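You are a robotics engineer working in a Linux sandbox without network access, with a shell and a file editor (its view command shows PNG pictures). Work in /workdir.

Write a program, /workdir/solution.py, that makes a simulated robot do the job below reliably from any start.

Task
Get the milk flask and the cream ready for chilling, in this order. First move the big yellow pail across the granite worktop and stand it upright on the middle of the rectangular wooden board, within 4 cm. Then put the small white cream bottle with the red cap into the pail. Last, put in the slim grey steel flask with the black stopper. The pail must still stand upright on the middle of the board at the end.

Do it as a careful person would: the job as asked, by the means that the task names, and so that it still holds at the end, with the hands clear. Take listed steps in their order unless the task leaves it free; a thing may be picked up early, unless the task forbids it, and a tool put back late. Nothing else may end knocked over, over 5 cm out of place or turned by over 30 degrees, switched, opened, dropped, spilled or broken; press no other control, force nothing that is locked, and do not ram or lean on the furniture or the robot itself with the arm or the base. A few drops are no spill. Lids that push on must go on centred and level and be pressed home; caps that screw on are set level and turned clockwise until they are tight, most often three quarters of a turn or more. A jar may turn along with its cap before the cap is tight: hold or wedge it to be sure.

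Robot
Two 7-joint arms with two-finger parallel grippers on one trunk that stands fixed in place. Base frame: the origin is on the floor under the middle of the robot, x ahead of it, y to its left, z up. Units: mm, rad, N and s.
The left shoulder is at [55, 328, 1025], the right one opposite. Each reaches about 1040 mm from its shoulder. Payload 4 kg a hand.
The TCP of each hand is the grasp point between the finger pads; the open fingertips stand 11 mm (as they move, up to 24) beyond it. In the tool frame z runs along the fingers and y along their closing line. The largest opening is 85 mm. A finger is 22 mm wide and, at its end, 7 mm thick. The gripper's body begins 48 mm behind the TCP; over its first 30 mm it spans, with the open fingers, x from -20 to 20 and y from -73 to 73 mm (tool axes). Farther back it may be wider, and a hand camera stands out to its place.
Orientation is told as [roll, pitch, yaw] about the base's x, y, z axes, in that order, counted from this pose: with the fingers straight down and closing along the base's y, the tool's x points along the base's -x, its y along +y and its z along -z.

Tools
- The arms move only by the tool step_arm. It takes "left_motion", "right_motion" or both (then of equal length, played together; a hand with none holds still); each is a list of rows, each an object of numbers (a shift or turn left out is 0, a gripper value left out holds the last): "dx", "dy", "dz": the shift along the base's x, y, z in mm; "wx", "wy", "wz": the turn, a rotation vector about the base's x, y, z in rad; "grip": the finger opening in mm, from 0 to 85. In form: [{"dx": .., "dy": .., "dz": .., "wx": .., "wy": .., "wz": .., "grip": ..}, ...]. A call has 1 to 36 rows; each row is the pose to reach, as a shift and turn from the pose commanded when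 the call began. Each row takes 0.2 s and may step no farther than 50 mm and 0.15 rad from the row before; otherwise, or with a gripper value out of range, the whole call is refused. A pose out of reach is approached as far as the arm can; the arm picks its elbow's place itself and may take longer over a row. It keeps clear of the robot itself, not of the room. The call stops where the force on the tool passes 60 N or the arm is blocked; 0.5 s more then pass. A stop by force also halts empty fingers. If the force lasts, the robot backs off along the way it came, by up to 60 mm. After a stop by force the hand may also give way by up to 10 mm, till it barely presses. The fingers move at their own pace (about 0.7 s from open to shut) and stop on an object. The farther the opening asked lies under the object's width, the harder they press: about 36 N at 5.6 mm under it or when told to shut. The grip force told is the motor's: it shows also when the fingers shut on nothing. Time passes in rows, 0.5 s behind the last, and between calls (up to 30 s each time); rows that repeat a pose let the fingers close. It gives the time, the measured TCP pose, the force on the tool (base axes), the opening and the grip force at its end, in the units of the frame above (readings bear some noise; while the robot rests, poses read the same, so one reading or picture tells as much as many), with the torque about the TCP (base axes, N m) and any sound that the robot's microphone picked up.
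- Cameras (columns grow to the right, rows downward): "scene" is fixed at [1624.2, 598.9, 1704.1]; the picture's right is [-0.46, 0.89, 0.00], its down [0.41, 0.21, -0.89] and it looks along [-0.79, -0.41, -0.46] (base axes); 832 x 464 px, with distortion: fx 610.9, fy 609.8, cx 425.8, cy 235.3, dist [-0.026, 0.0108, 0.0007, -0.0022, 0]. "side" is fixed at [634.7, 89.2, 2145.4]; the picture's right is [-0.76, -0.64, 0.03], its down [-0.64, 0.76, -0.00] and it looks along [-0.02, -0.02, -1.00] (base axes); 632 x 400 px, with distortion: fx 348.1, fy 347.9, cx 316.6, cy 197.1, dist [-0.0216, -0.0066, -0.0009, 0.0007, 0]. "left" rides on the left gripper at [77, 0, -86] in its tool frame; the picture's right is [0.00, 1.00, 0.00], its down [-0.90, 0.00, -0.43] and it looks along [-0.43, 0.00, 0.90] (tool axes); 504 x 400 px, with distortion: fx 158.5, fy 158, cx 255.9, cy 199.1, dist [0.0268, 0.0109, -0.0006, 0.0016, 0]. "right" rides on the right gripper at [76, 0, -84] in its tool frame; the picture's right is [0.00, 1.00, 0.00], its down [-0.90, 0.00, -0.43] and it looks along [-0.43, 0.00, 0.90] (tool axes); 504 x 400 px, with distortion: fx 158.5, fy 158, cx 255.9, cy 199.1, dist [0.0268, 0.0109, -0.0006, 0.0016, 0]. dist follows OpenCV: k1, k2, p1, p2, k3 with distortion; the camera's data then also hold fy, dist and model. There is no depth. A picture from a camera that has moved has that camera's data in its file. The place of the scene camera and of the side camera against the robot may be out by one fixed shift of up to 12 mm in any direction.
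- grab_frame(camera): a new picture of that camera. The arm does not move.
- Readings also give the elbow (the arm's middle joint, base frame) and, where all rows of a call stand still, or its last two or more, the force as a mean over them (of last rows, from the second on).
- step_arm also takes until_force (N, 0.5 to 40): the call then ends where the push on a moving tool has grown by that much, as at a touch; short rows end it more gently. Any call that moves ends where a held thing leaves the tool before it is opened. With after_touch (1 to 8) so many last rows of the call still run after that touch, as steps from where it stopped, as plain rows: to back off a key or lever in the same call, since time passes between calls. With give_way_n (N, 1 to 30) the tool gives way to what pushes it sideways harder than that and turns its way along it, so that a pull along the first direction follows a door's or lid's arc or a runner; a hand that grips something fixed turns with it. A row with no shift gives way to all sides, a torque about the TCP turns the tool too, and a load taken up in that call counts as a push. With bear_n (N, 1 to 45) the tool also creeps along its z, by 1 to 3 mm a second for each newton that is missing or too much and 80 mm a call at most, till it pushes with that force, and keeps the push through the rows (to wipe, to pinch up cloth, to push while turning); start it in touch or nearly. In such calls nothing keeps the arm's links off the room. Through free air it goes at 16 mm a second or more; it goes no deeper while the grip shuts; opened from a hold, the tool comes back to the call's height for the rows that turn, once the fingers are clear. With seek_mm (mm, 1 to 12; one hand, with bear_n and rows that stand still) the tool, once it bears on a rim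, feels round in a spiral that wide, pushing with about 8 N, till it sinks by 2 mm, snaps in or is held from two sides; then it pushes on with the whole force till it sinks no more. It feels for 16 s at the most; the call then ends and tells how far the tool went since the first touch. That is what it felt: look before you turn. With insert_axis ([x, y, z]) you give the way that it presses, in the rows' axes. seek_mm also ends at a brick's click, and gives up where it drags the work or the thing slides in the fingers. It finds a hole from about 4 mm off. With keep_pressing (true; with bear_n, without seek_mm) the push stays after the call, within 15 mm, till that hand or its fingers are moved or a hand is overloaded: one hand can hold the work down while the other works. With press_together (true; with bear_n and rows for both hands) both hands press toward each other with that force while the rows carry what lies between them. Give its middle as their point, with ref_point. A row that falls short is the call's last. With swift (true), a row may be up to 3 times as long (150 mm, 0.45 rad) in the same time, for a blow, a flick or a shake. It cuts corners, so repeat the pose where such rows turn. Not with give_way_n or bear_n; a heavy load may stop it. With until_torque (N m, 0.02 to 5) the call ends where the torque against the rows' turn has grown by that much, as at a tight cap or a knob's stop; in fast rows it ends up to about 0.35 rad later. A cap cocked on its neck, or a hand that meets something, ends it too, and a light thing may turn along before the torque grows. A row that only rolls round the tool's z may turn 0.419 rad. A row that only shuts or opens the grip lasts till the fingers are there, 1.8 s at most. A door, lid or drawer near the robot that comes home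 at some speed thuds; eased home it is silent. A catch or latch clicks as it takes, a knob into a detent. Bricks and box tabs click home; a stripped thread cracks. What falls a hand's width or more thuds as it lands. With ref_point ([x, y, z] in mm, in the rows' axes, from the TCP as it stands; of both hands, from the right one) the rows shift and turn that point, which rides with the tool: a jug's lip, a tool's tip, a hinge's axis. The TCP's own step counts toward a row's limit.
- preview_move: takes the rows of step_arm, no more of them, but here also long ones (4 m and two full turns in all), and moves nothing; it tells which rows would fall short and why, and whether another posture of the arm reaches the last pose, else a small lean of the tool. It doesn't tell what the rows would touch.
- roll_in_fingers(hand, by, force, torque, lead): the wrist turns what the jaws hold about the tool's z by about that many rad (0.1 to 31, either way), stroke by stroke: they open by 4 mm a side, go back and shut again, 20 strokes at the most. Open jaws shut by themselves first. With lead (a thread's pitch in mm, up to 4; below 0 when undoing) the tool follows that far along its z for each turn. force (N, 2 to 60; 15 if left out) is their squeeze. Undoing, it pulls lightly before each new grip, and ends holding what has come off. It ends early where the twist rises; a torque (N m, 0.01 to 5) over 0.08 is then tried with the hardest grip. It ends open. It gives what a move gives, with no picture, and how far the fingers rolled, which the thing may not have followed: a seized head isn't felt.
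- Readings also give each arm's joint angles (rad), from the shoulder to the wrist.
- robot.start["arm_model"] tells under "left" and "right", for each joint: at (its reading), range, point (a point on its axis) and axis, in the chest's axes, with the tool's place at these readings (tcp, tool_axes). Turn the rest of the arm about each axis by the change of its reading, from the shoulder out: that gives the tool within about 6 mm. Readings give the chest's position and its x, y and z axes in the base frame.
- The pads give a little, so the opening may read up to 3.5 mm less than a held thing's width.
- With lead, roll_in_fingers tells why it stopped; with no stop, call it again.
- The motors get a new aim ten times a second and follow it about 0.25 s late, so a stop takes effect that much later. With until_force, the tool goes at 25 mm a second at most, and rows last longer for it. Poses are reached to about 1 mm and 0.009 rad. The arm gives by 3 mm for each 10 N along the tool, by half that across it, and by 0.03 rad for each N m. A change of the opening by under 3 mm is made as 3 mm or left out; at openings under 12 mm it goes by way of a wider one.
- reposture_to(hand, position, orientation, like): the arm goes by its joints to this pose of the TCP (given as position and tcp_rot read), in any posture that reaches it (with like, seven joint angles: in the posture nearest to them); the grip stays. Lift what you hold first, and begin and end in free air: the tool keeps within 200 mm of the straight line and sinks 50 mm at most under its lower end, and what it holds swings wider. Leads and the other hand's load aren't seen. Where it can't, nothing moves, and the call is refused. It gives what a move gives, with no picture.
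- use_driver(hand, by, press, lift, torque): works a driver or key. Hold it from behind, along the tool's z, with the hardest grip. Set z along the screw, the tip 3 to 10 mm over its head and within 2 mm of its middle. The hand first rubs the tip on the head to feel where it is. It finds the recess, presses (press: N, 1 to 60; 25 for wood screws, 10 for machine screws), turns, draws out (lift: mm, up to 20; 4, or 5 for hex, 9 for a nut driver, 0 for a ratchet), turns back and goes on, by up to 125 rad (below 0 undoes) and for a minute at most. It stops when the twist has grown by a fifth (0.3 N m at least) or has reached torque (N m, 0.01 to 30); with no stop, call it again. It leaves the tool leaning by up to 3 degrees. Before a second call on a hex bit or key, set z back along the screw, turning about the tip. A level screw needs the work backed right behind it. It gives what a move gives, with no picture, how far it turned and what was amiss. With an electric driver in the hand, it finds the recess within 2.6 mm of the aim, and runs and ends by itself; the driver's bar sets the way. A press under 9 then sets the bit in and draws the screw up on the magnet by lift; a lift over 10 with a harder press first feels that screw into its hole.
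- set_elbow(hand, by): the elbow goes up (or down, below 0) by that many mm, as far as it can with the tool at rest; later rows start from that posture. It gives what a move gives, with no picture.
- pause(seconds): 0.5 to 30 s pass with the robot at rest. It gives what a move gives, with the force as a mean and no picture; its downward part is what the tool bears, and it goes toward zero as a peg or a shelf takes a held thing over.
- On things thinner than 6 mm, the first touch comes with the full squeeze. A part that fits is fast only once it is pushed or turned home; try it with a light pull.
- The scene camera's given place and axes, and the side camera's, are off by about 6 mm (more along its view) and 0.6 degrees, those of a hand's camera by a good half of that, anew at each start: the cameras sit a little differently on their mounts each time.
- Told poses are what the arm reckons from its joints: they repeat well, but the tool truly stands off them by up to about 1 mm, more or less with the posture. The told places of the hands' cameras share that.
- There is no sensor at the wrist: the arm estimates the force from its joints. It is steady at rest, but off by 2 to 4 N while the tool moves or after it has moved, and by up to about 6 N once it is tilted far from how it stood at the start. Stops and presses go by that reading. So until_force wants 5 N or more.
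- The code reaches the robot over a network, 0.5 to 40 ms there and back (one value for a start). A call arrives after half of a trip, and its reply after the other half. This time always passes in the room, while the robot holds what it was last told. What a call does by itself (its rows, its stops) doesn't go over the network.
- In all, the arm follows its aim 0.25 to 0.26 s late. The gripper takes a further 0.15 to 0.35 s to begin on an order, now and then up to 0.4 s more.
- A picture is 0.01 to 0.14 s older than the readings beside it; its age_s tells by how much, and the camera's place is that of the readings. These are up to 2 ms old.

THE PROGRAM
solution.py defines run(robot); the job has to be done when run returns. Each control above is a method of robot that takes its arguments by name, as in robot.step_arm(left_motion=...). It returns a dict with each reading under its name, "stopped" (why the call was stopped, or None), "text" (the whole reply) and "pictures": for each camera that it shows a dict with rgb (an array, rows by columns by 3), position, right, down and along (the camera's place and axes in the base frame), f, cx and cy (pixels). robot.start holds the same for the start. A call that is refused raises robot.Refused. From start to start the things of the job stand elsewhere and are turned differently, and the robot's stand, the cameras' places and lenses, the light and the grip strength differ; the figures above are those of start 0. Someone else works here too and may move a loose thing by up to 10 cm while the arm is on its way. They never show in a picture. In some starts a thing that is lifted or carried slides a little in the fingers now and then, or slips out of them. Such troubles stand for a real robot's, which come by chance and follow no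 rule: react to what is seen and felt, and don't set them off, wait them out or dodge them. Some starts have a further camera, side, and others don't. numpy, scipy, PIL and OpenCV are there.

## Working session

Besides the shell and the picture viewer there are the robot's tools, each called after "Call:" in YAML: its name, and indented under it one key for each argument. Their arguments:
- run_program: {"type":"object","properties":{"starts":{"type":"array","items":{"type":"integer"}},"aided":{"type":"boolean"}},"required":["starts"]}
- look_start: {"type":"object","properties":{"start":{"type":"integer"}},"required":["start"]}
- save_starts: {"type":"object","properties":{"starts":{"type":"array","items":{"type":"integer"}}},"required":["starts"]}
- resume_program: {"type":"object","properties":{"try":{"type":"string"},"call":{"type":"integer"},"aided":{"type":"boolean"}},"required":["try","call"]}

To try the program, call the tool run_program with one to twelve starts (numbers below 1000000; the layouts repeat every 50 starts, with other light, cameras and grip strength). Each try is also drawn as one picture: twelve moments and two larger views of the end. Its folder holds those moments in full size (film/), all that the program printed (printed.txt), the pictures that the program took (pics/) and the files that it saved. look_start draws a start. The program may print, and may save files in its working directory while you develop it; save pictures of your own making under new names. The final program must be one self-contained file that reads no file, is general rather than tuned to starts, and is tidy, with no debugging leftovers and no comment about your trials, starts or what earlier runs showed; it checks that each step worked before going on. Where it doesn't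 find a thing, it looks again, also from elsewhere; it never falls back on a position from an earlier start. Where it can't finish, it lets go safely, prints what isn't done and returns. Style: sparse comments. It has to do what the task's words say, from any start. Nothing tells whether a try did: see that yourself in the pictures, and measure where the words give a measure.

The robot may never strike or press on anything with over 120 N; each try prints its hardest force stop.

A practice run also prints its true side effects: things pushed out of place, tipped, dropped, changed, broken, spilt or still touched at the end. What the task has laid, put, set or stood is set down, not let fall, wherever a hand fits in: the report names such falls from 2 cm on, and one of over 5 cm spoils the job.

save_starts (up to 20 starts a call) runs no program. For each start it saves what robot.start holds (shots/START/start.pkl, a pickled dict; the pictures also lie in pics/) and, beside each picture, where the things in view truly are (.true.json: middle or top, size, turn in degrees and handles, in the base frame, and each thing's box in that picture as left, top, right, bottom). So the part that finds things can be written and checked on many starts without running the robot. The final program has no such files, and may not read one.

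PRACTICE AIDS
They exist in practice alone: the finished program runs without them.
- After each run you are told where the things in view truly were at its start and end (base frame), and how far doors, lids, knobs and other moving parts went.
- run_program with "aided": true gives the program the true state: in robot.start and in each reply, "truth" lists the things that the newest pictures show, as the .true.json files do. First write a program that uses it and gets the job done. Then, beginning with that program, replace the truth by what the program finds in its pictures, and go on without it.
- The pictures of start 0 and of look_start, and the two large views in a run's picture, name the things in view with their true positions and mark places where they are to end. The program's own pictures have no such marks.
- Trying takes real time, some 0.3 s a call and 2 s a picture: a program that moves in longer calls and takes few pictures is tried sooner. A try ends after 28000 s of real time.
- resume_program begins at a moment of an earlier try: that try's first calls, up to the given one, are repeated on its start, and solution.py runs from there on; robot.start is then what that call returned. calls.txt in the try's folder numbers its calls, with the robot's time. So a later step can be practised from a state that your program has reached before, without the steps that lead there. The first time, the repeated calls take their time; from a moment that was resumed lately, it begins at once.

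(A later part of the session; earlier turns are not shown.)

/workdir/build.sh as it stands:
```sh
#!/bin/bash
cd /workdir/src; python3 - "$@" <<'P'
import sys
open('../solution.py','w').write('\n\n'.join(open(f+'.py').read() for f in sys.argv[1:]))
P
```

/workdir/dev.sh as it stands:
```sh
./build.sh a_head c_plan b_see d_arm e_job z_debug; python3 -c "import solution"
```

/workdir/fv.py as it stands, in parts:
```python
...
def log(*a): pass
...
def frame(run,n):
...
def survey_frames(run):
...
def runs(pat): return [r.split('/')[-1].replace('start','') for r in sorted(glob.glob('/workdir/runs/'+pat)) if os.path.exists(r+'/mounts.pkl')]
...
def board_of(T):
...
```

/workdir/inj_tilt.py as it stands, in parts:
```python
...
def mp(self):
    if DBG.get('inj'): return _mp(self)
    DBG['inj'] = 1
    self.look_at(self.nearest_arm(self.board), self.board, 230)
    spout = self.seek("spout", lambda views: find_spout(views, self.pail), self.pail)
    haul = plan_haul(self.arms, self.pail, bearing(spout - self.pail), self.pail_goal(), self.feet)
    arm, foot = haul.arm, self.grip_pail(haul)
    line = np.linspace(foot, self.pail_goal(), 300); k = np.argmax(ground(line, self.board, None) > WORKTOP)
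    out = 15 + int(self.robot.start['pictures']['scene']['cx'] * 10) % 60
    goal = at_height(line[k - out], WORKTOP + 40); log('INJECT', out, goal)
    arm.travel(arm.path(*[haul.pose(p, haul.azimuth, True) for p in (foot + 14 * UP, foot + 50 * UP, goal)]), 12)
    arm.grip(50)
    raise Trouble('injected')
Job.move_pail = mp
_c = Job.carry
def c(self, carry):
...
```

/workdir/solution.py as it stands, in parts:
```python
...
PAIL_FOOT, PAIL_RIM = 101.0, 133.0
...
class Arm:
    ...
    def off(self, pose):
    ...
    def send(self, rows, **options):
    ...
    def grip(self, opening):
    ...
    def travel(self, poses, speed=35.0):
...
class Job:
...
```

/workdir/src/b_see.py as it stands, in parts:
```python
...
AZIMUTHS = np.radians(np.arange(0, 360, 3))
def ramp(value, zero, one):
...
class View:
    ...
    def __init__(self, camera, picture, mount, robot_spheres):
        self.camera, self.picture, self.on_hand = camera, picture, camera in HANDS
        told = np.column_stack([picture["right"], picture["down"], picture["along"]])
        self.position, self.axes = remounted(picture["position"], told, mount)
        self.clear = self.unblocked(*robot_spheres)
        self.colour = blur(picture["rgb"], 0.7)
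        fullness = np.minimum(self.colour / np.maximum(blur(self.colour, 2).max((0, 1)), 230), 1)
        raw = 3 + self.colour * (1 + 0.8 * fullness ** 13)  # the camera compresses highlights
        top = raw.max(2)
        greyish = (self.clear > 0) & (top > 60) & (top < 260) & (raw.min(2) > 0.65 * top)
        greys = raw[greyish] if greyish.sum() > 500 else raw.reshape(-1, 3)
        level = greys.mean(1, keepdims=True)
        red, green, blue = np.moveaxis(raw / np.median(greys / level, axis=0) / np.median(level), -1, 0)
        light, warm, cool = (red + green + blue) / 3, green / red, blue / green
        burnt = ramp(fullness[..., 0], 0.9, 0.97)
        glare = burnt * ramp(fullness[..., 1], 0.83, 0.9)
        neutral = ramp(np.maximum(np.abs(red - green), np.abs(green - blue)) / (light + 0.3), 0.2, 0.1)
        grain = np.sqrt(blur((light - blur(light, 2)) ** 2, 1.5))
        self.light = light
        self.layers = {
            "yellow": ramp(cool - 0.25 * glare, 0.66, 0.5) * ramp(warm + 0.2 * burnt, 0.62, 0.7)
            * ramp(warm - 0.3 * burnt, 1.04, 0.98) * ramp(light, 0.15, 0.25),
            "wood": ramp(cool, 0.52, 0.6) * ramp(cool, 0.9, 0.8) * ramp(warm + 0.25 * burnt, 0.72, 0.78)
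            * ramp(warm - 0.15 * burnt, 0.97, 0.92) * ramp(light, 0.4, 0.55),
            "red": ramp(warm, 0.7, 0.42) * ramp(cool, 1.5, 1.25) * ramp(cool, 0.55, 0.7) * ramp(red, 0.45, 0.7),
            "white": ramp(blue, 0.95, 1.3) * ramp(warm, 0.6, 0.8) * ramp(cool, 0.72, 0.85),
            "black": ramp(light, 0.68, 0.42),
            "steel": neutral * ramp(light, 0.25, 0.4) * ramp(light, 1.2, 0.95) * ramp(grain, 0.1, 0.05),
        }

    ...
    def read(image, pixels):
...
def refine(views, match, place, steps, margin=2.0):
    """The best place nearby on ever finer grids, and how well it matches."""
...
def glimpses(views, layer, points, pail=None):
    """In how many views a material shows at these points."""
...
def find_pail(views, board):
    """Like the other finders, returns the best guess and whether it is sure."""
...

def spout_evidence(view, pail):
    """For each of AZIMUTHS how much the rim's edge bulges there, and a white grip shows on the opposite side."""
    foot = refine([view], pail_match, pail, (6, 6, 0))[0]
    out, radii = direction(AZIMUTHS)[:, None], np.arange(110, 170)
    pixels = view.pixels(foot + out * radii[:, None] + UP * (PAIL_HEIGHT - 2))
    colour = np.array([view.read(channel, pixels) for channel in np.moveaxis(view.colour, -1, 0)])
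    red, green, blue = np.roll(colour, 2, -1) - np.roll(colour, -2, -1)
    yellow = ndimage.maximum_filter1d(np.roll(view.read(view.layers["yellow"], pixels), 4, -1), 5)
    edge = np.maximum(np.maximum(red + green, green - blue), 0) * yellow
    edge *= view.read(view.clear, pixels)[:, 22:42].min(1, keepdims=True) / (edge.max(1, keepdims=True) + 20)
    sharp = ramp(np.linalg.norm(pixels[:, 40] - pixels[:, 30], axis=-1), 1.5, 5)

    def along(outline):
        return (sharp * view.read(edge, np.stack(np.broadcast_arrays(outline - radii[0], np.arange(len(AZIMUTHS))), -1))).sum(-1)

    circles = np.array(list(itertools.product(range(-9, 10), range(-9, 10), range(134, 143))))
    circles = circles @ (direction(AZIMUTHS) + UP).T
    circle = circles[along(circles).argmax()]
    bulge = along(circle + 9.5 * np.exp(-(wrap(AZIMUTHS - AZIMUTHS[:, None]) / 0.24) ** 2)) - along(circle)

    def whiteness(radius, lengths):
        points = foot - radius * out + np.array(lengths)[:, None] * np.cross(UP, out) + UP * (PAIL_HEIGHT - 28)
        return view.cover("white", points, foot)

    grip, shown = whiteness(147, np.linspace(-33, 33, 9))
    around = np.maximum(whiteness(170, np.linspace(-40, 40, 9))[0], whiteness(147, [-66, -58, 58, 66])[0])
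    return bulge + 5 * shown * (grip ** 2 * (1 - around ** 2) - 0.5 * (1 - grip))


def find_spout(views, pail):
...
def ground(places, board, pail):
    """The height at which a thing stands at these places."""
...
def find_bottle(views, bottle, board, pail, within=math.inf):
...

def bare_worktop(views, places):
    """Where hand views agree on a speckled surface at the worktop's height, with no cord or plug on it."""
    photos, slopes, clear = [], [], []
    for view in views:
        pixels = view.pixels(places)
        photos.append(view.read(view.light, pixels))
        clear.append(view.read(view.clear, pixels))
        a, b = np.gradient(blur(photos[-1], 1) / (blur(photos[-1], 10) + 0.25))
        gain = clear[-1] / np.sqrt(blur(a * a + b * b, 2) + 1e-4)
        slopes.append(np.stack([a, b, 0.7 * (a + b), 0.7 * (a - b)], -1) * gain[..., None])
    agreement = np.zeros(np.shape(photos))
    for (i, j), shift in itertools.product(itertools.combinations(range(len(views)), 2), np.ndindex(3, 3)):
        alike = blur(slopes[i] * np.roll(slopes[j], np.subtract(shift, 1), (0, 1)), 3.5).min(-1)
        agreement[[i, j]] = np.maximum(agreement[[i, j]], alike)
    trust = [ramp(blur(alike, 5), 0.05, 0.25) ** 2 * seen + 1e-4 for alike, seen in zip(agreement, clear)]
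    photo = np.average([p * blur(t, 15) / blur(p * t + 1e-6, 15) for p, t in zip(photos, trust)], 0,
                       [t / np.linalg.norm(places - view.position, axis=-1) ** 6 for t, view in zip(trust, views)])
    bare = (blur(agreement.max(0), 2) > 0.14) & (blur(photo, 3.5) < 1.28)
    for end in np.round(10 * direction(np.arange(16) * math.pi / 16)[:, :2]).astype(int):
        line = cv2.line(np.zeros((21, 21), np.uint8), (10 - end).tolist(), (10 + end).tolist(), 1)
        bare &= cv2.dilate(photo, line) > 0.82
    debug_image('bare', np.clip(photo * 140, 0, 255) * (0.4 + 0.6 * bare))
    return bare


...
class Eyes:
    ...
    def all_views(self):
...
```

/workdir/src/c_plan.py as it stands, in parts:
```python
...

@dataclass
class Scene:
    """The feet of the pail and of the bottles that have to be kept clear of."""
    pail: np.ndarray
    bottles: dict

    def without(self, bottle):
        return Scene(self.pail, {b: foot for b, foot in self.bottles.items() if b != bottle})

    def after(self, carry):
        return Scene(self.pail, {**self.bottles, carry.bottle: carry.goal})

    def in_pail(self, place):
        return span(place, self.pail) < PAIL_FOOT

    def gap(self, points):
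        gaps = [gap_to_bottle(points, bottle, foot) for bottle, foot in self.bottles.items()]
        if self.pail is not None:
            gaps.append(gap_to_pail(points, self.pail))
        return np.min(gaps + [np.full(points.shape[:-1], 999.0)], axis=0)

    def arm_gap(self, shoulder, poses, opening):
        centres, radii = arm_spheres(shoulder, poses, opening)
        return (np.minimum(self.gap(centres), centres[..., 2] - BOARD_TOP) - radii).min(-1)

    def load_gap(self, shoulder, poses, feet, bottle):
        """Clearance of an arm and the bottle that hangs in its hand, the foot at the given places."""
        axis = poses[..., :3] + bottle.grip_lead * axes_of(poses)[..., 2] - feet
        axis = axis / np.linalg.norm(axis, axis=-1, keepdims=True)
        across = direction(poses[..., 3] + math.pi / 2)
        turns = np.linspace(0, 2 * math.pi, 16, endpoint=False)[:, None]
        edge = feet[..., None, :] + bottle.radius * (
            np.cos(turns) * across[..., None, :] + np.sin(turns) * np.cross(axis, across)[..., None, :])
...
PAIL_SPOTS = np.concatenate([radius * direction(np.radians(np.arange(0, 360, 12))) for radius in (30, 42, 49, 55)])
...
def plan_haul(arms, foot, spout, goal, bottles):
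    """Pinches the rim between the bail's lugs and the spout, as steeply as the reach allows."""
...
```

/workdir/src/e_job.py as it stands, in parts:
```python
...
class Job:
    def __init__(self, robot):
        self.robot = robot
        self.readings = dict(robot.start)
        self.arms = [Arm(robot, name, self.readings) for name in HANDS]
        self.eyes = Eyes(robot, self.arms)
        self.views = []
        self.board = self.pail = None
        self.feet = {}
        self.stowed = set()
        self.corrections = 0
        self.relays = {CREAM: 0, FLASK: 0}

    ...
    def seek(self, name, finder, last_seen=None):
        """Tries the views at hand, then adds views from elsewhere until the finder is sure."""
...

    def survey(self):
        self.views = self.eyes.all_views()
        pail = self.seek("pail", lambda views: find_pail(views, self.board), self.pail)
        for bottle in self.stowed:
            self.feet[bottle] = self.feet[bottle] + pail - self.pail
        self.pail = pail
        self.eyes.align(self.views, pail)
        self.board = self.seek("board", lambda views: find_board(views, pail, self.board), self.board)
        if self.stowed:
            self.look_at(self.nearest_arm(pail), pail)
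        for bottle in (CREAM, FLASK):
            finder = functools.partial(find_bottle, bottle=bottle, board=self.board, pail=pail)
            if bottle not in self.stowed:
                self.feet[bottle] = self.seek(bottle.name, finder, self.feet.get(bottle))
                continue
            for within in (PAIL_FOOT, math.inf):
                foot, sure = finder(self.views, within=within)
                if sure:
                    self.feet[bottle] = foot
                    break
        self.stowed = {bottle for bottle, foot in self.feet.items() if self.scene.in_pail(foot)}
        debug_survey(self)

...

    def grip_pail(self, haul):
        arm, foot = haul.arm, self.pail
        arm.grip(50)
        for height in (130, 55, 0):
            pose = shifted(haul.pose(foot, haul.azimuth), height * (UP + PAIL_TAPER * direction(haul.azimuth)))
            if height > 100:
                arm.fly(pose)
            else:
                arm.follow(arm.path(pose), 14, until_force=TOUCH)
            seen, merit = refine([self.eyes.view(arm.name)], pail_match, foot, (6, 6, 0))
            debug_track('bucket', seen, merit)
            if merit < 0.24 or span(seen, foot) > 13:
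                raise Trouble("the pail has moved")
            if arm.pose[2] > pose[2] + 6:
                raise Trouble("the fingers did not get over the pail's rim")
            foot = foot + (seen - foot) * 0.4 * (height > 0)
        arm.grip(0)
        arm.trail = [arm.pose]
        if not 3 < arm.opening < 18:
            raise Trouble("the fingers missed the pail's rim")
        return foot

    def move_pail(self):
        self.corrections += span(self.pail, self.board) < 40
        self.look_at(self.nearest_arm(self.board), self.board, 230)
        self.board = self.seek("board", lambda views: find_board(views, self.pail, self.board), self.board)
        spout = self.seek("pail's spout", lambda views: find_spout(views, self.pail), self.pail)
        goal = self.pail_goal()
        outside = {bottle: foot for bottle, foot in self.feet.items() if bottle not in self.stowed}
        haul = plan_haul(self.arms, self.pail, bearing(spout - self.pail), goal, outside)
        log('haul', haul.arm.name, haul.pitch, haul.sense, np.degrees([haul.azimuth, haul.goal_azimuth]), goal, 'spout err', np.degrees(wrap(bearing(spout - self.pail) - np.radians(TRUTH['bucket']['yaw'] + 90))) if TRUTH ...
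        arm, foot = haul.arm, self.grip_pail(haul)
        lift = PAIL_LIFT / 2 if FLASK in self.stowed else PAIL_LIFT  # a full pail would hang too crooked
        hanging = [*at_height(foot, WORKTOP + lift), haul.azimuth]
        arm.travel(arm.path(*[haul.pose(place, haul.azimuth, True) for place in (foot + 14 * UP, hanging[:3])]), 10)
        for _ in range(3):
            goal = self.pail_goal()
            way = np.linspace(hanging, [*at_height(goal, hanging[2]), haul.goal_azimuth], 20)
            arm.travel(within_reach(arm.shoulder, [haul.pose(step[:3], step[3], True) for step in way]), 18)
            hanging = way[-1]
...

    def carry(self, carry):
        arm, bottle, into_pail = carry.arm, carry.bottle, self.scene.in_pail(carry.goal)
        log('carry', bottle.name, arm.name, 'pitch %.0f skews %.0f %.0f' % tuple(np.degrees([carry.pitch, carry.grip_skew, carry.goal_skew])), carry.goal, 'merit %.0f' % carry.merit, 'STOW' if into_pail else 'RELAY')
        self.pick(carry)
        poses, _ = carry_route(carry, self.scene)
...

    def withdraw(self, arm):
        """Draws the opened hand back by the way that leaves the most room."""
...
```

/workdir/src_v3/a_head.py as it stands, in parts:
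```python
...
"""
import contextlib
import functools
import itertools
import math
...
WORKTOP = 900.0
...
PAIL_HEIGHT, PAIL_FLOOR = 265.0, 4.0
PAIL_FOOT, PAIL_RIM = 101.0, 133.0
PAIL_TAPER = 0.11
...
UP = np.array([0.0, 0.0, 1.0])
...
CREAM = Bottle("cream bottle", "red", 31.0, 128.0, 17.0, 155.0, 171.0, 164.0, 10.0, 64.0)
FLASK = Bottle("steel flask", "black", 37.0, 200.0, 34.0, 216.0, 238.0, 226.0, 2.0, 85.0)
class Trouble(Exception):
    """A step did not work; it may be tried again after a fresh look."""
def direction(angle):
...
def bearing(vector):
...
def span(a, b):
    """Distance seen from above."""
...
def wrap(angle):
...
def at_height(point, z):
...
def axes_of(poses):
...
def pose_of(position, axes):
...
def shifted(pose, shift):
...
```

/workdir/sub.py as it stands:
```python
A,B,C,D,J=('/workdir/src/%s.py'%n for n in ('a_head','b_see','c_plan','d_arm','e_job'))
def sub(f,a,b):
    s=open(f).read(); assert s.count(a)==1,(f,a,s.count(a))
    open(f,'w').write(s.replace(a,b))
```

Call:
run_program:
  starts: [124,126,127]
  aided: true

```text
start 124: the program ran to its end; ended at 383 s after 193 calls; force stops 0; side effects: none; picture: runs/020_start124/film.png
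truly, at the start (base frame, mm): bucket middle [626.0, 359.0, 1032.0], turned -133.0 degrees; wooden board middle [860.0, 138.0, 908.0], turned -151.0 degrees; cream bottle middle [732.0, -97.0, 984.0], turned -30.0 degrees; pail top [626.0, 359.0, 904.0], turned -133.0 degrees; steel flask middle [918.0, -409.0, 1017.0], turned -111.0 degrees; bucket handle middle [529.0, 450.0, 1138.0], turned to 93.0 degrees (shut 93.0, open -93.0); oven temperature knob middle [463.0, -394.0, 792.0], turned to 0.0 degrees (shut 0.0, open 255.0); oven function knob middle [369.0, -494.0, 792.0], turned to 0.0 degrees (shut 0.0, open 120.0); oven timer knob middle [555.0, -296.0, 792.0], turned to 0.0 degrees (shut 0.0, open 240.0); black scarf middle [198.0, 623.0, 946.0], its own corners [[180.0, 804.0, 903.0], [73.0, 632.0, 846.0], [213.0, 503.0, 851.0], [368.0, 612.0, 906.0]], 46% lying open; lid middle [732.0, -97.0, 1063.0], turned -30.0 degrees; front left burner knob middle [276.0, -594.0, 792.0], turned to 0.0 degrees (shut 0.0, open 180.0); bombilla straw middle [648.0, 638.0, 990.0], turned 69.0 degrees
truly, at the end (base frame, mm): bucket middle [735.0, 268.0, 1042.0], turned -124.0 degrees; wooden board middle [860.0, 138.0, 908.0], turned -151.0 degrees; cream bottle middle [732.0, -97.0, 984.0], turned -30.0 degrees; pail top [741.0, 257.0, 914.0], turned -124.0 degrees; steel flask middle [918.0, -409.0, 1017.0], turned -111.0 degrees; bucket handle middle [621.0, 352.0, 1136.0], turned to 93.0 degrees (shut 93.0, open -93.0); lid middle [732.0, -97.0, 1063.0], turned -30.0 degrees
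truly, parts that move: bucket handle turns from 93 (shut) to -93 (open) degrees: 93 at the start, 93 to 93 on the way, 93 at the end; oven temperature knob turns from 0 (shut) to 255 (open) degrees: 0 at the start, 0 to 0 on the way, 0 at the end; oven function knob turns from 0 (shut) to 120 (open) degrees: 0 at the start, 0 to 0 on the way, 0 at the end; oven timer knob turns from 0 (shut) to 240 (open) degrees: 0 at the start, 0 to 0 on the way, 0 at the end; front left burner knob turns from 0 (shut) to 180 (open) degrees: 0 at the start, 0 to 0 on the way, 0 at the end; kettle switch turns from 0 (shut) to 14 (open) degrees: 0 at the start, 0 to 0 on the way, 0 at the end; kettle lid turns from 0 (shut) to 82 (open) degrees: -0 at the start, -0 to -0 on the way, -0 at the end
Looking again: injected.
Looking again: the pail has moved.
Looking again: the pail has moved.
Looking again: the pail has moved.
Looking again: the pail has moved.
Looking again: the pail has moved.
Looking again: the pail has moved.
Not done: the pail is not on the middle of the board; the cream bottle is not in the pail; the steel flask is not in the pail.

start 126: the program ran to its end; ended at 316 s after 170 calls; force stops 0; side effects: none; picture: runs/020_start126/film.png
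truly, at the start (base frame, mm): bucket middle [683.0, 301.0, 1032.0], turned -136.0 degrees; wooden board middle [892.0, 113.0, 908.0], turned -136.0 degrees; cream bottle middle [724.0, -261.0, 984.0], turned 36.0 degrees; pail top [683.0, 301.0, 904.0], turned -136.0 degrees; steel flask middle [884.0, -383.0, 1017.0], turned 23.0 degrees; bucket handle middle [591.0, 397.0, 1138.0], turned to 93.0 degrees (shut 93.0, open -93.0); black scarf middle [270.0, 587.0, 946.0], its own corners [[261.0, 769.0, 903.0], [145.0, 603.0, 846.0], [279.0, 466.0, 851.0], [439.0, 567.0, 906.0]], 46% lying open; lid middle [724.0, -261.0, 1063.0], turned 36.0 degrees; oven temperature knob middle [482.0, -442.0, 792.0], turned to 0.0 degrees (shut 0.0, open 255.0); oven function knob middle [382.0, -538.0, 792.0], turned to 0.0 degrees (shut 0.0, open 120.0); oven timer knob middle [578.0, -349.0, 792.0], turned to 0.0 degrees (shut 0.0, open 240.0); linen cloth middle [381.0, 709.0, 915.0], its own corners [[261.0, 1076.0, 901.0], [32.0, 767.0, 901.0], [456.0, 323.0, 901.0], [720.0, 589.0, 905.0]], 73% lying open; spectacles middle [358.0, 803.0, 982.0], turned -162.0 degrees
truly, at the end (base frame, mm): bucket middle [770.0, 219.0, 1043.0], turned -132.0 degrees; wooden board middle [892.0, 113.0, 908.0], turned -136.0 degrees; cream bottle middle [724.0, -261.0, 984.0], turned 36.0 degrees; pail top [780.0, 209.0, 915.0], turned -132.0 degrees; steel flask middle [884.0, -383.0, 1017.0], turned 23.0 degrees; bucket handle middle [664.0, 315.0, 1134.0], turned to 93.0 degrees (shut 93.0, open -93.0); lid middle [724.0, -261.0, 1063.0], turned 36.0 degrees
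truly, parts that move: bucket handle turns from 93 (shut) to -93 (open) degrees: 93 at the start, 93 to 93 on the way, 93 at the end; oven temperature knob turns from 0 (shut) to 255 (open) degrees: 0 at the start, 0 to 0 on the way, 0 at the end; oven function knob turns from 0 (shut) to 120 (open) degrees: 0 at the start, 0 to 0 on the way, 0 at the end; oven timer knob turns from 0 (shut) to 240 (open) degrees: 0 at the start, 0 to 0 on the way, 0 at the end
Looking again: injected.
Looking again: the pail has moved.
Looking again: the pail has moved.
Looking again: the pail has moved.
Looking again: the pail has moved.
Looking again: the pail has moved.
Looking again: the pail has moved.
Not done: the pail is not on the middle of the board; the cream bottle is not in the pail; the steel flask is not in the pail.

start 127: the program ran to its end; ended at 133 s after 74 calls; force stops 0; side effects: none; picture: runs/020_start127/film.png
truly, at the start (base frame, mm): bucket middle [658.0, 277.0, 1032.0], turned -138.0 degrees; wooden board middle [847.0, 41.0, 908.0], turned -162.0 degrees; cream bottle middle [668.0, -264.0, 984.0], turned -56.0 degrees; pail top [658.0, 277.0, 904.0], turned -138.0 degrees; steel flask middle [752.0, -325.0, 1017.0], turned 51.0 degrees; bucket handle middle [569.0, 375.0, 1138.0], turned to 93.0 degrees (shut 93.0, open -93.0); lid middle [668.0, -264.0, 1063.0], turned -56.0 degrees; black scarf middle [254.0, 576.0, 946.0], its own corners [[251.0, 758.0, 903.0], [130.0, 596.0, 846.0], [259.0, 454.0, 851.0], [423.0, 551.0, 906.0]], 46% lying open; oven temperature knob middle [433.0, -460.0, 792.0], turned to 0.0 degrees (shut 0.0, open 255.0); oven timer knob middle [532.0, -370.0, 792.0], turned to 0.0 degrees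 (shut 0.0, open 240.0); steel flask stopper middle [752.0, -325.0, 1127.0], turned 51.0 degrees; oven function knob middle [330.0, -552.0, 792.0], turned to 0.0 degrees (shut 0.0, open 120.0); linen cloth middle [370.0, 694.0, 915.0], its own corners [[261.0, 1065.0, 901.0], [23.0, 763.0, 901.0], [431.0, 306.0, 901.0], [704.0, 563.0, 905.0]], 73% lying open; spectacles middle [349.0, 789.0, 982.0], turned -164.0 degrees; bombilla straw middle [704.0, 553.0, 990.0], turned 64.0 degrees
truly, at the end (base frame, mm): bucket middle [841.0, 41.0, 1048.0], turned -162.0 degrees; wooden board middle [847.0, 41.0, 908.0], turned -162.0 degrees; cream bottle middle [668.0, -264.0, 984.0], turned -56.0 degrees; pail top [841.0, 41.0, 920.0], turned -162.0 degrees; steel flask middle [752.0, -325.0, 1017.0], turned 51.0 degrees; lid middle [668.0, -264.0, 1063.0], turned -56.0 degrees; steel flask stopper middle [752.0, -325.0, 1127.0], turned 51.0 degrees; bucket handle middle [801.0, 168.0, 1154.0], turned to 93.0 degrees (shut 93.0, open -93.0)
truly, parts that move: bucket handle turns from 93 (shut) to -93 (open) degrees: 93 at the start, 93 to 93 on the way, 93 at the end; oven temperature knob turns from 0 (shut) to 255 (open) degrees: 0 at the start, 0 to 0 on the way, 0 at the end; oven timer knob turns from 0 (shut) to 240 (open) degrees: 0 at the start, 0 to 0 on the way, 0 at the end; oven function knob turns from 0 (shut) to 120 (open) degrees: 0 at the start, 0 to 0 on the way, 0 at the end; kettle switch turns from 0 (shut) to 14 (open) degrees: 0 at the start, 0 to 0 on the way, 0 at the end; kettle lid turns from 0 (shut) to 82 (open) degrees: -0 at the start, -0 to -0 on the way, -0 at the end
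Looking again: the pail has moved.
Looking again: no way (end of test).
Not done: the cream bottle is not in the pail; the steel flask is not in the pail.
```

```bash
cd /workdir && for r in 124 126 127; do echo == $r; grep -E "cams|SURVEY|haul|TROUBLE|INJ|down|over|stopped|track|REACH" runs/020_start$r/log.txt | sed 's/cream \[.*//' | cut -c1-150 | tail -n +6 | head -22; done
```

```text
== 124
INJECT 73 [726.1 260.8 940. ]
TROUBLE injected 97.0
SURVEY f24 t112 off 178 bucke [736. 262.] e[ 8. -1.] TILT6 woode [860. 135.] e[ 0. -3.] 
haul left 0.87 -1 [96. 96.] [859.6 134.8 916. ] spout err -168.0
    track f28 bucke [-4. 11.] 0.48
TROUBLE the pail has moved 136.9
SURVEY f32 t152 off 177 bucke [736. 262.] e[ 8. -1.] TILT6 woode [860. 136.] e[ 0. -2.] 
haul left 0.87 1 [240. 240.] [860.4 135.5 916. ] spout err -144.0
    track f36 bucke [6. 8.] 0.51
    track f37 bucke [19. 11.] 0.49
TROUBLE the pail has moved 182.6
SURVEY f41 t197 off 175 bucke [736. 261.] e[ 8. -2.] TILT6 woode [859. 136.] e[-1. -2.] 
haul left 0.87 1 [ -93. -123.] [859.2 135.6 916. ] spout err 3.0
    track f43 bucke [6. 7.] 0.6
    track f44 bucke [10. 11.] 0.54
    track f45 bucke [20. 10.] 0.46
TROUBLE the pail has moved 226.4
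SURVEY f49 t242 off 176 bucke [739. 264.] e[ 8. -2.] TILT6 woode [860. 135.] e[ 0. -3.] 
haul left 0.87 1 [ -93. -123.] [859.7 135.3 916. ] spout err 3.0
    track f53 bucke [6. 7.] 0.62
    track f54 bucke [12. 11.] 0.47
    track f55 bucke [18. 18.] 0.48
== 126
INJECT 73 [766.2 221.  940. ]
TROUBLE injected 87.9
SURVEY f22 t96 off 148 bucke [784. 213.] e[14. -6.] TILT6 woode [891. 111.] e[-1. -2.] 
haul left 0.87 1 [ -97. -127.] [877.6 115.9 916. ] spout err -105.0
    track f26 bucke [ 5. 10.] 0.72
TROUBLE the pail has moved 118.9
SURVEY f29 t128 off 150 bucke [783. 214.] e[13. -5.] TILT6 woode [892. 111.] e[-0. -2.] 
haul left 0.87 1 [ -97. -127.] [877.5 115.3 916. ] spout err -105.0
    track f31 bucke [ 4. 10.] 0.72
TROUBLE the pail has moved 142.8
SURVEY f34 t153 off 149 bucke [783. 213.] e[13. -6.] TILT6 woode [892. 111.] e[-0. -2.] 
haul left 0.87 1 [ -99. -129.] [877.7 115.6 916. ] spout err 3.0
    track f39 bucke [ 6. 11.] 0.71
TROUBLE the pail has moved 182.2
SURVEY f42 t191 off 149 bucke [783. 213.] e[13. -6.] TILT6 woode [892. 110.] e[-0. -3.] 
haul left 0.87 1 [ -99. -129.] [877.8 115.7 916. ] spout err 3.0
    track f47 bucke [ 5. 10.] 0.72
TROUBLE the pail has moved 221.1
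SURVEY f50 t230 off 150 bucke [783. 214.] e[13. -5.] TILT6 woode [892. 111.] e[ 0. -2.] 
haul left 0.87 1 [ -99. -129.] [877.8 116.3 916. ] spout err 3.0
    track f55 bucke [5. 9.] 0.7
TROUBLE the pail has moved 261.8
== 127
SURVEY f23 t85 off 256 bucke [662. 215.] e[-1. -0.] woode [848.  39.] e[ 1. -2.] 
haul left 0.87 1 [-107. -127.] [843.1  41.1 916. ] spout err -3.0
    track f25 bucke [-2. -5.] 0.76
    track f26 bucke [ 0. -5.] 0.71
    track f27 bucke [ 0. -6.] 0.63
    over [839.0, 46.0, 1097.0] tilt 2 958.0 op 9.2 F [ 0.3 -2.8 -4.9]
    stopped: stopped in row 10 (left hand): the force on the tool changed by as much as was asked; the 
  down [ 0.7  0.9 -0.9]
SURVEY f35 t132 off 6 bucke [840.  40.] e[-1. -1.] woode [847.  39.] e[-0. -2.] 
REACHED CARRY
TROUBLE no way (end of test) 132.5
```

```bash
cd /workdir && python3 - <<'E'
from sub import *
sub(A,'import contextlib\n','import contextlib\nimport copy\n')
sub(B,'''def spout_evidence(view, pail):''','''@dataclass
class Lean:
    """The tilt of a pail that rests on the board's edge, as a turn about its lowest point."""
    pivot: np.ndarray
    turn: np.ndarray

    def tilted(self, pose):
        return pose_of(self.pivot + self.turn @ (pose[:3] - self.pivot), self.turn @ axes_of(pose))

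    def righted(self, view):
        """The view with its camera moved so that the pail stands upright."""
        view = copy.copy(view)
        view.position, view.axes = self.pivot + self.turn.T @ (view.position - self.pivot), self.turn.T @ view.axes
        return view


def find_lean(views, pail, board):
    """The pail's Lean, and its foot as the righted views see it."""
    raised = ground(pail + (PAIL_FOOT + 20) * direction(AZIMUTHS), board, None) > WORKTOP
    uphill = direction(bearing(raised @ direction(AZIMUTHS)))
    best = refine(views, pail_match, pail, (6, 6, 0))[1] + 0.02, Lean(pail, np.eye(3)), pail
    for tilt in (0.08, 0.11, 0.14) if 0 < raised.mean() < 0.6 else ():
        guess = at_height(pail, WORKTOP) + tilt * PAIL_HEIGHT / 2 * uphill
        lean = Lean(guess - PAIL_FOOT * uphill, Rotation.from_rotvec(tilt * np.cross(uphill, UP)).as_matrix())
        foot, merit = refine([lean.righted(view) for view in views], pail_match, guess, (6, 6, 0))
        log('   lean', tilt, merit, best[0])
        if merit > best[0]:
            best = merit, lean, foot
    return best[1:]


def spout_evidence(view, pail):''')
sub(J,'''    def grip_pail(self, haul):
        arm, foot = haul.arm, self.pail
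''','''    def grip_pail(self, haul, foot, lean):
        arm = haul.arm
''')
sub(J,'''            pose = shifted(haul.pose(foot, haul.azimuth), height * (UP + PAIL_TAPER * direction(haul.azimuth)))
''','''            above = height * (UP + PAIL_TAPER * direction(haul.azimuth))
            pose = lean.tilted(haul.pose(foot + above, haul.azimuth))
''')
sub(J,'refine([self.eyes.view(arm.name)], pail_match, foot, (6, 6, 0))','refine([lean.righted(self.eyes.view(arm.name))], pail_match, foot, (6, 6, 0))')
sub(J,'''            raise Trouble("the fingers missed the pail's rim")
        return foot
''','''            raise Trouble("the fingers missed the pail's rim")
        return foot + UP * np.linalg.norm(lean.turn[2, :2]) * 2 * PAIL_FOOT
''')
sub(J,'''        spout = self.seek("pail's spout", lambda views: find_spout(views, self.pail), self.pail)
''','''        lean, foot = find_lean(self.views, self.pail, self.board)
        spout = self.seek("pail's spout", lambda views: find_spout([lean.righted(view) for view in views], foot), foot)
''')
sub(J,'plan_haul(self.arms, self.pail, bearing(spout - self.pail), goal, outside)','plan_haul(self.arms, foot, bearing(spout - foot), goal, outside)')
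sub(J,'self.grip_pail(haul)','self.grip_pail(haul, foot, lean)')
E
./dev.sh; cat > t5.py <<'E'
from fv import *
for run in runs('020*')[:2]+runs('019*')+runs('016*'):
    for fr in survey_frames(run)[:3]:
        vs=[frame(run,n) for n in fr]
        T=vs[-1].T; b=board_of(T)
        if span(b,T['bucket']['centre'])<50: continue
        vs.append(frame(run,fr[-1]+1))
        p,_=find_pail(vs[:-1],b)
        L=[]
        globals()['log']=None
        import fv; fv.log=lambda *a:L.append(np.round([x for x in a if not isinstance(x,str)],2).tolist())
        lean,f=find_lean(vs,p,b)
        if not L: continue
        s,sure=find_spout([lean.righted(v) for v in vs],f)
        c=lean.pivot+lean.turn@(f+UP*132.5-lean.pivot)
        print(run,fr[-1],T['bucket']['tilt'],L,'err',np.round(c-T['bucket']['centre']),'spout',np.degrees(wrap(bearing(s-f)-np.radians(T['bucket']['yaw']+90))).round(),sure)
E
python3 t5.py
```

```text
020_124 24 6 [[0.08, 0.66, 0.52], [0.11, 0.69, 0.66], [0.14, 0.69, 0.69], [42.41]] err [-0. -2.  1.] spout 0.0 True
020_124 32 6 [[0.08, 0.62, 0.5], [0.11, 0.67, 0.62], [0.14, 0.65, 0.67], [36.39]] err [-0. -2.  1.] spout 0.0 True
020_126 22 6 [[0.08, 0.66, 0.43], [0.11, 0.74, 0.66], [0.14, 0.76, 0.74], [22.52]] err [-1. -4.  1.] spout 0.0 True
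020_126 29 6 [[0.08, 0.65, 0.43], [0.11, 0.73, 0.65], [0.14, 0.75, 0.73], [22.06]] err [-1. -4.  1.] spout 0.0 True
```

```bash
cd /workdir && cat > t6.py <<'E'
from fv import *
import fv
k=int(sys.argv[1]); res={}
for run in (runs('019*')+runs('016*')+runs('015*'))[k::2]:
    frs=survey_frames(run)
    for fr in [frs[0]]+frs[-2:]:
        vs=[frame(run,n) for n in fr]
        T=vs[-1].T; b=board_of(T); p=foot(T,'bucket')
        for bt in (CREAM,FLASK):
            L=[]; fv.log=lambda *a:L.append(a[-1])
            t=foot(T,bt.name); inside=span(t,p)<100
            f,sure=find_bottle(vs,bt,b,p,PAIL_FOOT if inside else math.inf)
            res.setdefault((bt.name,inside),[]).append((round(float(L[0]),2),int(span(f,t)) if f is not None else -1))
            if not inside and len(vs)>3:
                L.clear(); find_bottle(vs,bt,b,p,PAIL_FOOT); res.setdefault((bt.name,'false in pail'),[]).append((-round(float(L[0]),2),0))
            if hasattr(fv,'find_fallen'): res.setdefault((bt.name,'fallen',inside),[]).append((int(find_fallen(vs,bt,p)[1]),0))
for k,v in res.items(): print(k,len(v),sorted(v)[:7] if 'fallen' not in k else sum(x[0] for x in v),'maxerr',max(x[1] for x in v))
E
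(python3 t6.py 0 > o0.txt & python3 t6.py 1 > o1.txt; wait); sort o0.txt o1.txt
python3 - <<'E'
from sub import *
s=open(B).read()
a=s.index('        self.layers = {'); b=s.index('            "wood"')
s=s[:a]+'''        yellow = (ramp(cool - 0.25 * glare, 0.66, 0.5) * ramp(warm + 0.2 * burnt, 0.62, 0.7)
                  * ramp(warm - 0.3 * burnt, 1.04, 0.98) * ramp(light, 0.15, 0.25))
        self.layers = {
            "yellow": yellow,
'''+s[b:]
open(B,'w').write(s)
sub(B,'"black": ramp(light, 0.68, 0.42),','"black": ramp(light, 0.68, 0.42) * (1 - 0.7 * yellow),')
sub(B,'''def bare_worktop(views, places):''','''def find_fallen(views, bottle, pail):
    """Looks for the cap at any height in the pail, for a bottle that may have fallen over in it."""
    places = pail + np.concatenate([1.6 * PAIL_SPOTS + UP * z for z in np.linspace(bottle.radius, bottle.grip_height, 4)])
    votes = glimpses(views, bottle.cap_colour, places[:, None] + bottle.cap_radius / 2 * direction(range(6)), pail)
    return at_height(places[votes.argmax()], pail[2] + PAIL_FLOOR), votes.max() > 0.6


def bare_worktop(views, places):''')
E
(python3 t6.py 0 > o0.txt & python3 t6.py 1 > o1.txt; wait); echo; sort o0.txt o1.txt
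```

```text
('cream bottle', 'false in pail') 6 [(-0.0, 0), (-0.0, 0), (-0.0, 0), (-0.0, 0), (-0.0, 0), (-0.0, 0)] maxerr 0
('cream bottle', 'false in pail') 9 [(-0.0, 0), (-0.0, 0), (-0.0, 0), (-0.0, 0), (-0.0, 0), (-0.0, 0), (-0.0, 0)] maxerr 0
('cream bottle', np.False_) 12 [(1.39, 2), (2.0, 2), (2.0, 3), (2.03, 2), (2.1, 1), (2.1, 2), (2.1, 2)] maxerr 3
('cream bottle', np.False_) 14 [(1.78, 2), (1.93, 1), (2.06, 3), (2.07, 2), (2.1, 0), (2.1, 1), (2.1, 1)] maxerr 3
('cream bottle', np.True_) 22 [(0.73, 4), (0.87, 3), (0.88, 11), (0.95, 4), (0.97, 3), (1.0, 4), (1.02, 2)] maxerr 11
('cream bottle', np.True_) 24 [(0.15, 9), (0.49, 5), (0.53, 4), (0.55, 4), (0.61, 2), (0.64, 3), (0.69, 3)] maxerr 9
('steel flask', 'false in pail') 18 [(-0.51, 0), (-0.19, 0), (-0.0, 0), (0.24, 0), (0.25, 0), (0.35, 0), (0.38, 0)] maxerr 0
('steel flask', 'false in pail') 18 [(0.29, 0), (0.31, 0), (0.35, 0), (0.37, 0), (0.38, 0), (0.43, 0), (0.44, 0)] maxerr 0
('steel flask', np.False_) 23 [(0.88, 0), (0.88, 3), (1.13, 2), (1.21, 0), (1.31, 1), (1.4, 1), (1.57, 1)] maxerr 5
('steel flask', np.False_) 24 [(1.03, 2), (1.19, 1), (1.32, 2), (1.4, 3), (1.48, 2), (1.59, 2), (1.61, 1)] maxerr 5
('steel flask', np.True_) 12 [(1.14, 1), (1.48, 3), (1.55, 4), (1.6, 0), (1.61, 2), (1.81, 3), (1.85, 0)] maxerr 4
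('steel flask', np.True_) 13 [(0.88, 0), (1.12, 2), (1.13, 1), (1.16, 4), (1.3, 4), (1.71, 2), (1.87, 2)] maxerr 4

('cream bottle', 'fallen', np.False_) 12 0 maxerr 0
('cream bottle', 'fallen', np.False_) 14 0 maxerr 0
('cream bottle', 'fallen', np.True_) 22 22 maxerr 0
('cream bottle', 'fallen', np.True_) 24 24 maxerr 0
('cream bottle', 'false in pail') 6 [(-0.0, 0), (-0.0, 0), (-0.0, 0), (-0.0, 0), (-0.0, 0), (-0.0, 0)] maxerr 0
('cream bottle', 'false in pail') 9 [(-0.0, 0), (-0.0, 0), (-0.0, 0), (-0.0, 0), (-0.0, 0), (-0.0, 0), (-0.0, 0)] maxerr 0
('cream bottle', np.False_) 12 [(1.39, 2), (2.0, 2), (2.0, 3), (2.03, 2), (2.1, 1), (2.1, 2), (2.1, 2)] maxerr 3
('cream bottle', np.False_) 14 [(1.78, 2), (1.93, 1), (2.06, 3), (2.07, 2), (2.1, 0), (2.1, 1), (2.1, 1)] maxerr 3
('cream bottle', np.True_) 22 [(0.73, 4), (0.87, 3), (0.88, 11), (0.95, 4), (0.97, 3), (1.0, 4), (1.02, 2)] maxerr 11
('cream bottle', np.True_) 24 [(0.15, 9), (0.49, 5), (0.53, 4), (0.55, 4), (0.61, 2), (0.64, 3), (0.69, 3)] maxerr 9
('steel flask', 'fallen', np.False_) 23 9 maxerr 0
('steel flask', 'fallen', np.False_) 24 10 maxerr 0
('steel flask', 'fallen', np.True_) 12 12 maxerr 0
('steel flask', 'fallen', np.True_) 13 13 maxerr 0
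('steel flask', 'false in pail') 18 [(-0.0, 0), (-0.0, 0), (-0.0, 0), (-0.0, 0), (-0.0, 0), (-0.0, 0), (-0.0, 0)] maxerr 0
('steel flask', 'false in pail') 18 [(-0.0, 0), (-0.0, 0), (-0.0, 0), (-0.0, 0), (-0.0, 0), (0.1, 0), (0.55, 0)] maxerr 0
('steel flask', np.False_) 23 [(0.88, 0), (0.88, 3), (1.13, 2), (1.21, 0), (1.31, 1), (1.4, 1), (1.57, 1)] maxerr 5
('steel flask', np.False_) 24 [(1.03, 2), (1.19, 1), (1.32, 2), (1.4, 3), (1.48, 2), (1.59, 2), (1.61, 1)] maxerr 5
('steel flask', np.True_) 12 [(1.11, 1), (1.16, 3), (1.41, 2), (1.64, 3), (1.83, 2), (1.84, 3), (1.9, 4)] maxerr 4
('steel flask', np.True_) 13 [(1.06, 1), (1.12, 3), (1.43, 4), (1.45, 3), (1.51, 2), (1.6, 3), (1.75, 3)] maxerr 4
```

```bash
cd /workdir && python3 - <<'E'
from sub import *
s=open(B).read()
a=s.index('def find_fallen'); b=s.index('def bare_worktop')
s=s[:a]+'''def cap_shows_in_pail(views, bottle, pail):
    """Looks at every height, for a bottle that may have fallen over in the pail."""
    places = pail + np.concatenate([1.6 * PAIL_SPOTS + UP * z for z in np.linspace(bottle.radius, bottle.grip_height, 6)])
    patches = places[:, None] + bottle.cap_radius / 2 * direction(range(6))
    return any(glimpses([view], bottle.cap_colour, patches, pail).max() > 0.7 for view in views)


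'''+s[b:]
open(B,'w').write(s)
sub(J,'''        for bottle in (CREAM, FLASK):
            finder = functools.partial(find_bottle, bottle=bottle, board=self.board, pail=pail)
            if bottle not in self.stowed:
                self.feet[bottle] = self.seek(bottle.name, finder, self.feet.get(bottle))
                continue
            for within in (PAIL_FOOT, math.inf):
                foot, sure = finder(self.views, within=within)
                if sure:
                    self.feet[bottle] = foot
                    break
''','''        for bottle in (CREAM, FLASK):
            self.feet[bottle] = self.seek(bottle.name, functools.partial(self.locate, bottle), self.feet.get(bottle))
''')
sub(J,'''    def survey(self):''','''    def locate(self, bottle, views):
        for within in (PAIL_FOOT, math.inf) if bottle in self.stowed else (math.inf,):
            foot, sure = find_bottle(views, bottle, self.board, self.pail, within)
            if sure:
                return foot, True
        if bottle in self.stowed and cap_shows_in_pail(views, bottle, self.pail):
            self.fallen = True
            return self.feet[bottle], True
        return foot, False

    def survey(self):''')
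sub(J,'''        self.views = self.eyes.all_views()
''','''        self.views, self.fallen = self.eyes.all_views(), False
''')
sub(J,'''        self.stowed = set()
''','''        self.stowed = set()
        self.fallen = False  # a bottle is in the pail but was not seen standing
''')
s=open(J).read(); a=s.index('    def carry(self'); b=s.index('    def withdraw')
print(s[a:b])
E
sed -i 's/find_fallen(vs,bt,p)\[1\]/cap_shows_in_pail(vs,bt,p)/; s/find_fallen/cap_shows_in_pail/' t6.py;  (python3 t6.py 0 > o0.txt & python3 t6.py 1 > o1.txt; wait); echo; sort o0.txt o1.txt | grep fallen
```

```text
    def carry(self, carry):
        arm, bottle, into_pail = carry.arm, carry.bottle, self.scene.in_pail(carry.goal)
        log('carry', bottle.name, arm.name, 'pitch %.0f skews %.0f %.0f' % tuple(np.degrees([carry.pitch, carry.grip_skew, carry.goal_skew])), carry.goal, 'merit %.0f' % carry.merit, 'STOW' if into_pail else 'RELAY')
        self.pick(carry)
        poses, _ = carry_route(carry, self.scene)
        top = len(poses) - 1 - np.argmax(poses[::-1, 2] > poses[:, 2].max() - 8)
        arm.travel(poses[:top + 1], 22)
        if into_pail:
            seen, merit = refine(self.eyes.all_views(), pail_match, self.pail, (6, 6, 0))
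            debug_track('bucket', seen, merit); debug_note(arm, bottle.name, 'over')
            if merit < 0.24 or span(seen, self.pail) > 14:
                raise Trouble("the pail has moved")
        end = holding(arm.shoulder, bottle, carry.goal + UP * np.array([[15], [-4]]), carry.goal_skew, carry.pitch)[0]
        if not arm.follow(np.vstack([poses[top:], end[:1]]), 14, until_force=TOUCH):
            arm.follow(end[1:], 3, until_force=TOUCH)
        log('  down', self.readings['stopped'], arm.pose[:3] - end[1, :3])
        hover = carry.goal[2] - ground(carry.goal, self.board, self.pail)
        if arm.loaded and arm.off(end[1]) > np.clip(50 - hover, 8, 30):
            raise Trouble(f"the {bottle.name} met something on its way down")
        arm.grip(min(2 * bottle.cap_radius + 18, 85))
        self.feet[bottle] = carry.goal
        if into_pail:
            self.stowed.add(bottle)
        else:
            self.relays[bottle] += 1
        self.withdraw(arm)



('cream bottle', 'fallen', np.False_) 12 0 maxerr 0
('cream bottle', 'fallen', np.False_) 14 0 maxerr 0
('cream bottle', 'fallen', np.True_) 22 22 maxerr 0
('cream bottle', 'fallen', np.True_) 24 24 maxerr 0
('steel flask', 'fallen', np.False_) 23 3 maxerr 0
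('steel flask', 'fallen', np.False_) 24 7 maxerr 0
('steel flask', 'fallen', np.True_) 12 12 maxerr 0
('steel flask', 'fallen', np.True_) 13 13 maxerr 0
```

```bash
cd /workdir && python3 - <<'E'
from sub import *
sub(B,'patches = places[:, None] + bottle.cap_radius / 2 * direction(range(6))','patches = places[:, None] + 0.65 * bottle.cap_radius * direction(range(6))')
sub(J,'''        arm.travel(poses[:top + 1], 22)
''','''        try:
            arm.travel(poses[:top + 1], 22)
        except Trouble:
            if span(arm.pose, self.pail) < PAIL_RIM:
                self.stowed.add(bottle)  # it may have dropped in; the next survey tells
            raise
''')
sub(J,'''arm.off(end[1]) > np.clip(50 - hover, 8, 30):''','''arm.off(end[1]) > (75 if self.fallen and into_pail else np.clip(50 - hover, 8, 30)):''')
E
./dev.sh; sed -i 's/self.grip_pail(haul)$/self.grip_pail(haul, self.pail, Lean(self.pail, np.eye(3)))/' inj_tilt.py; python3 - <<'E'
s=open('/workdir/inj_tilt.py').read()
s=s[:s.index('_c = Job.carry')]
s=s.replace("    DBG['inj'] = 1\n","").replace("    line = np","    DBG['inj'] = 1\n    line = np").replace("15 + int(self.robot.start['pictures']['scene']['cx'] * 10) % 60","5 + int(self.robot.start['pictures']['left']['position'][0] * 1000 + self.robot.start['pictures']['left']['cy'] * 37) % 70")
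s+='''
_tr = Arm.travel
def tr(self, poses, speed=35.0):
    _tr(self, poses, speed)
    if speed == 22 and not DBG.get('inj2') and self.pose[2] > 1330:
        DBG['inj2'] = 1
        self.send([dict(grip=70.0)] * 3); self.grip(0)
        raise Trouble('injected drop')
Arm.travel = tr
'''
open('/workdir/inj_tilt.py','w').write(s)
E
cat inj_tilt.py >> solution.py
```

```text
(no output)
```

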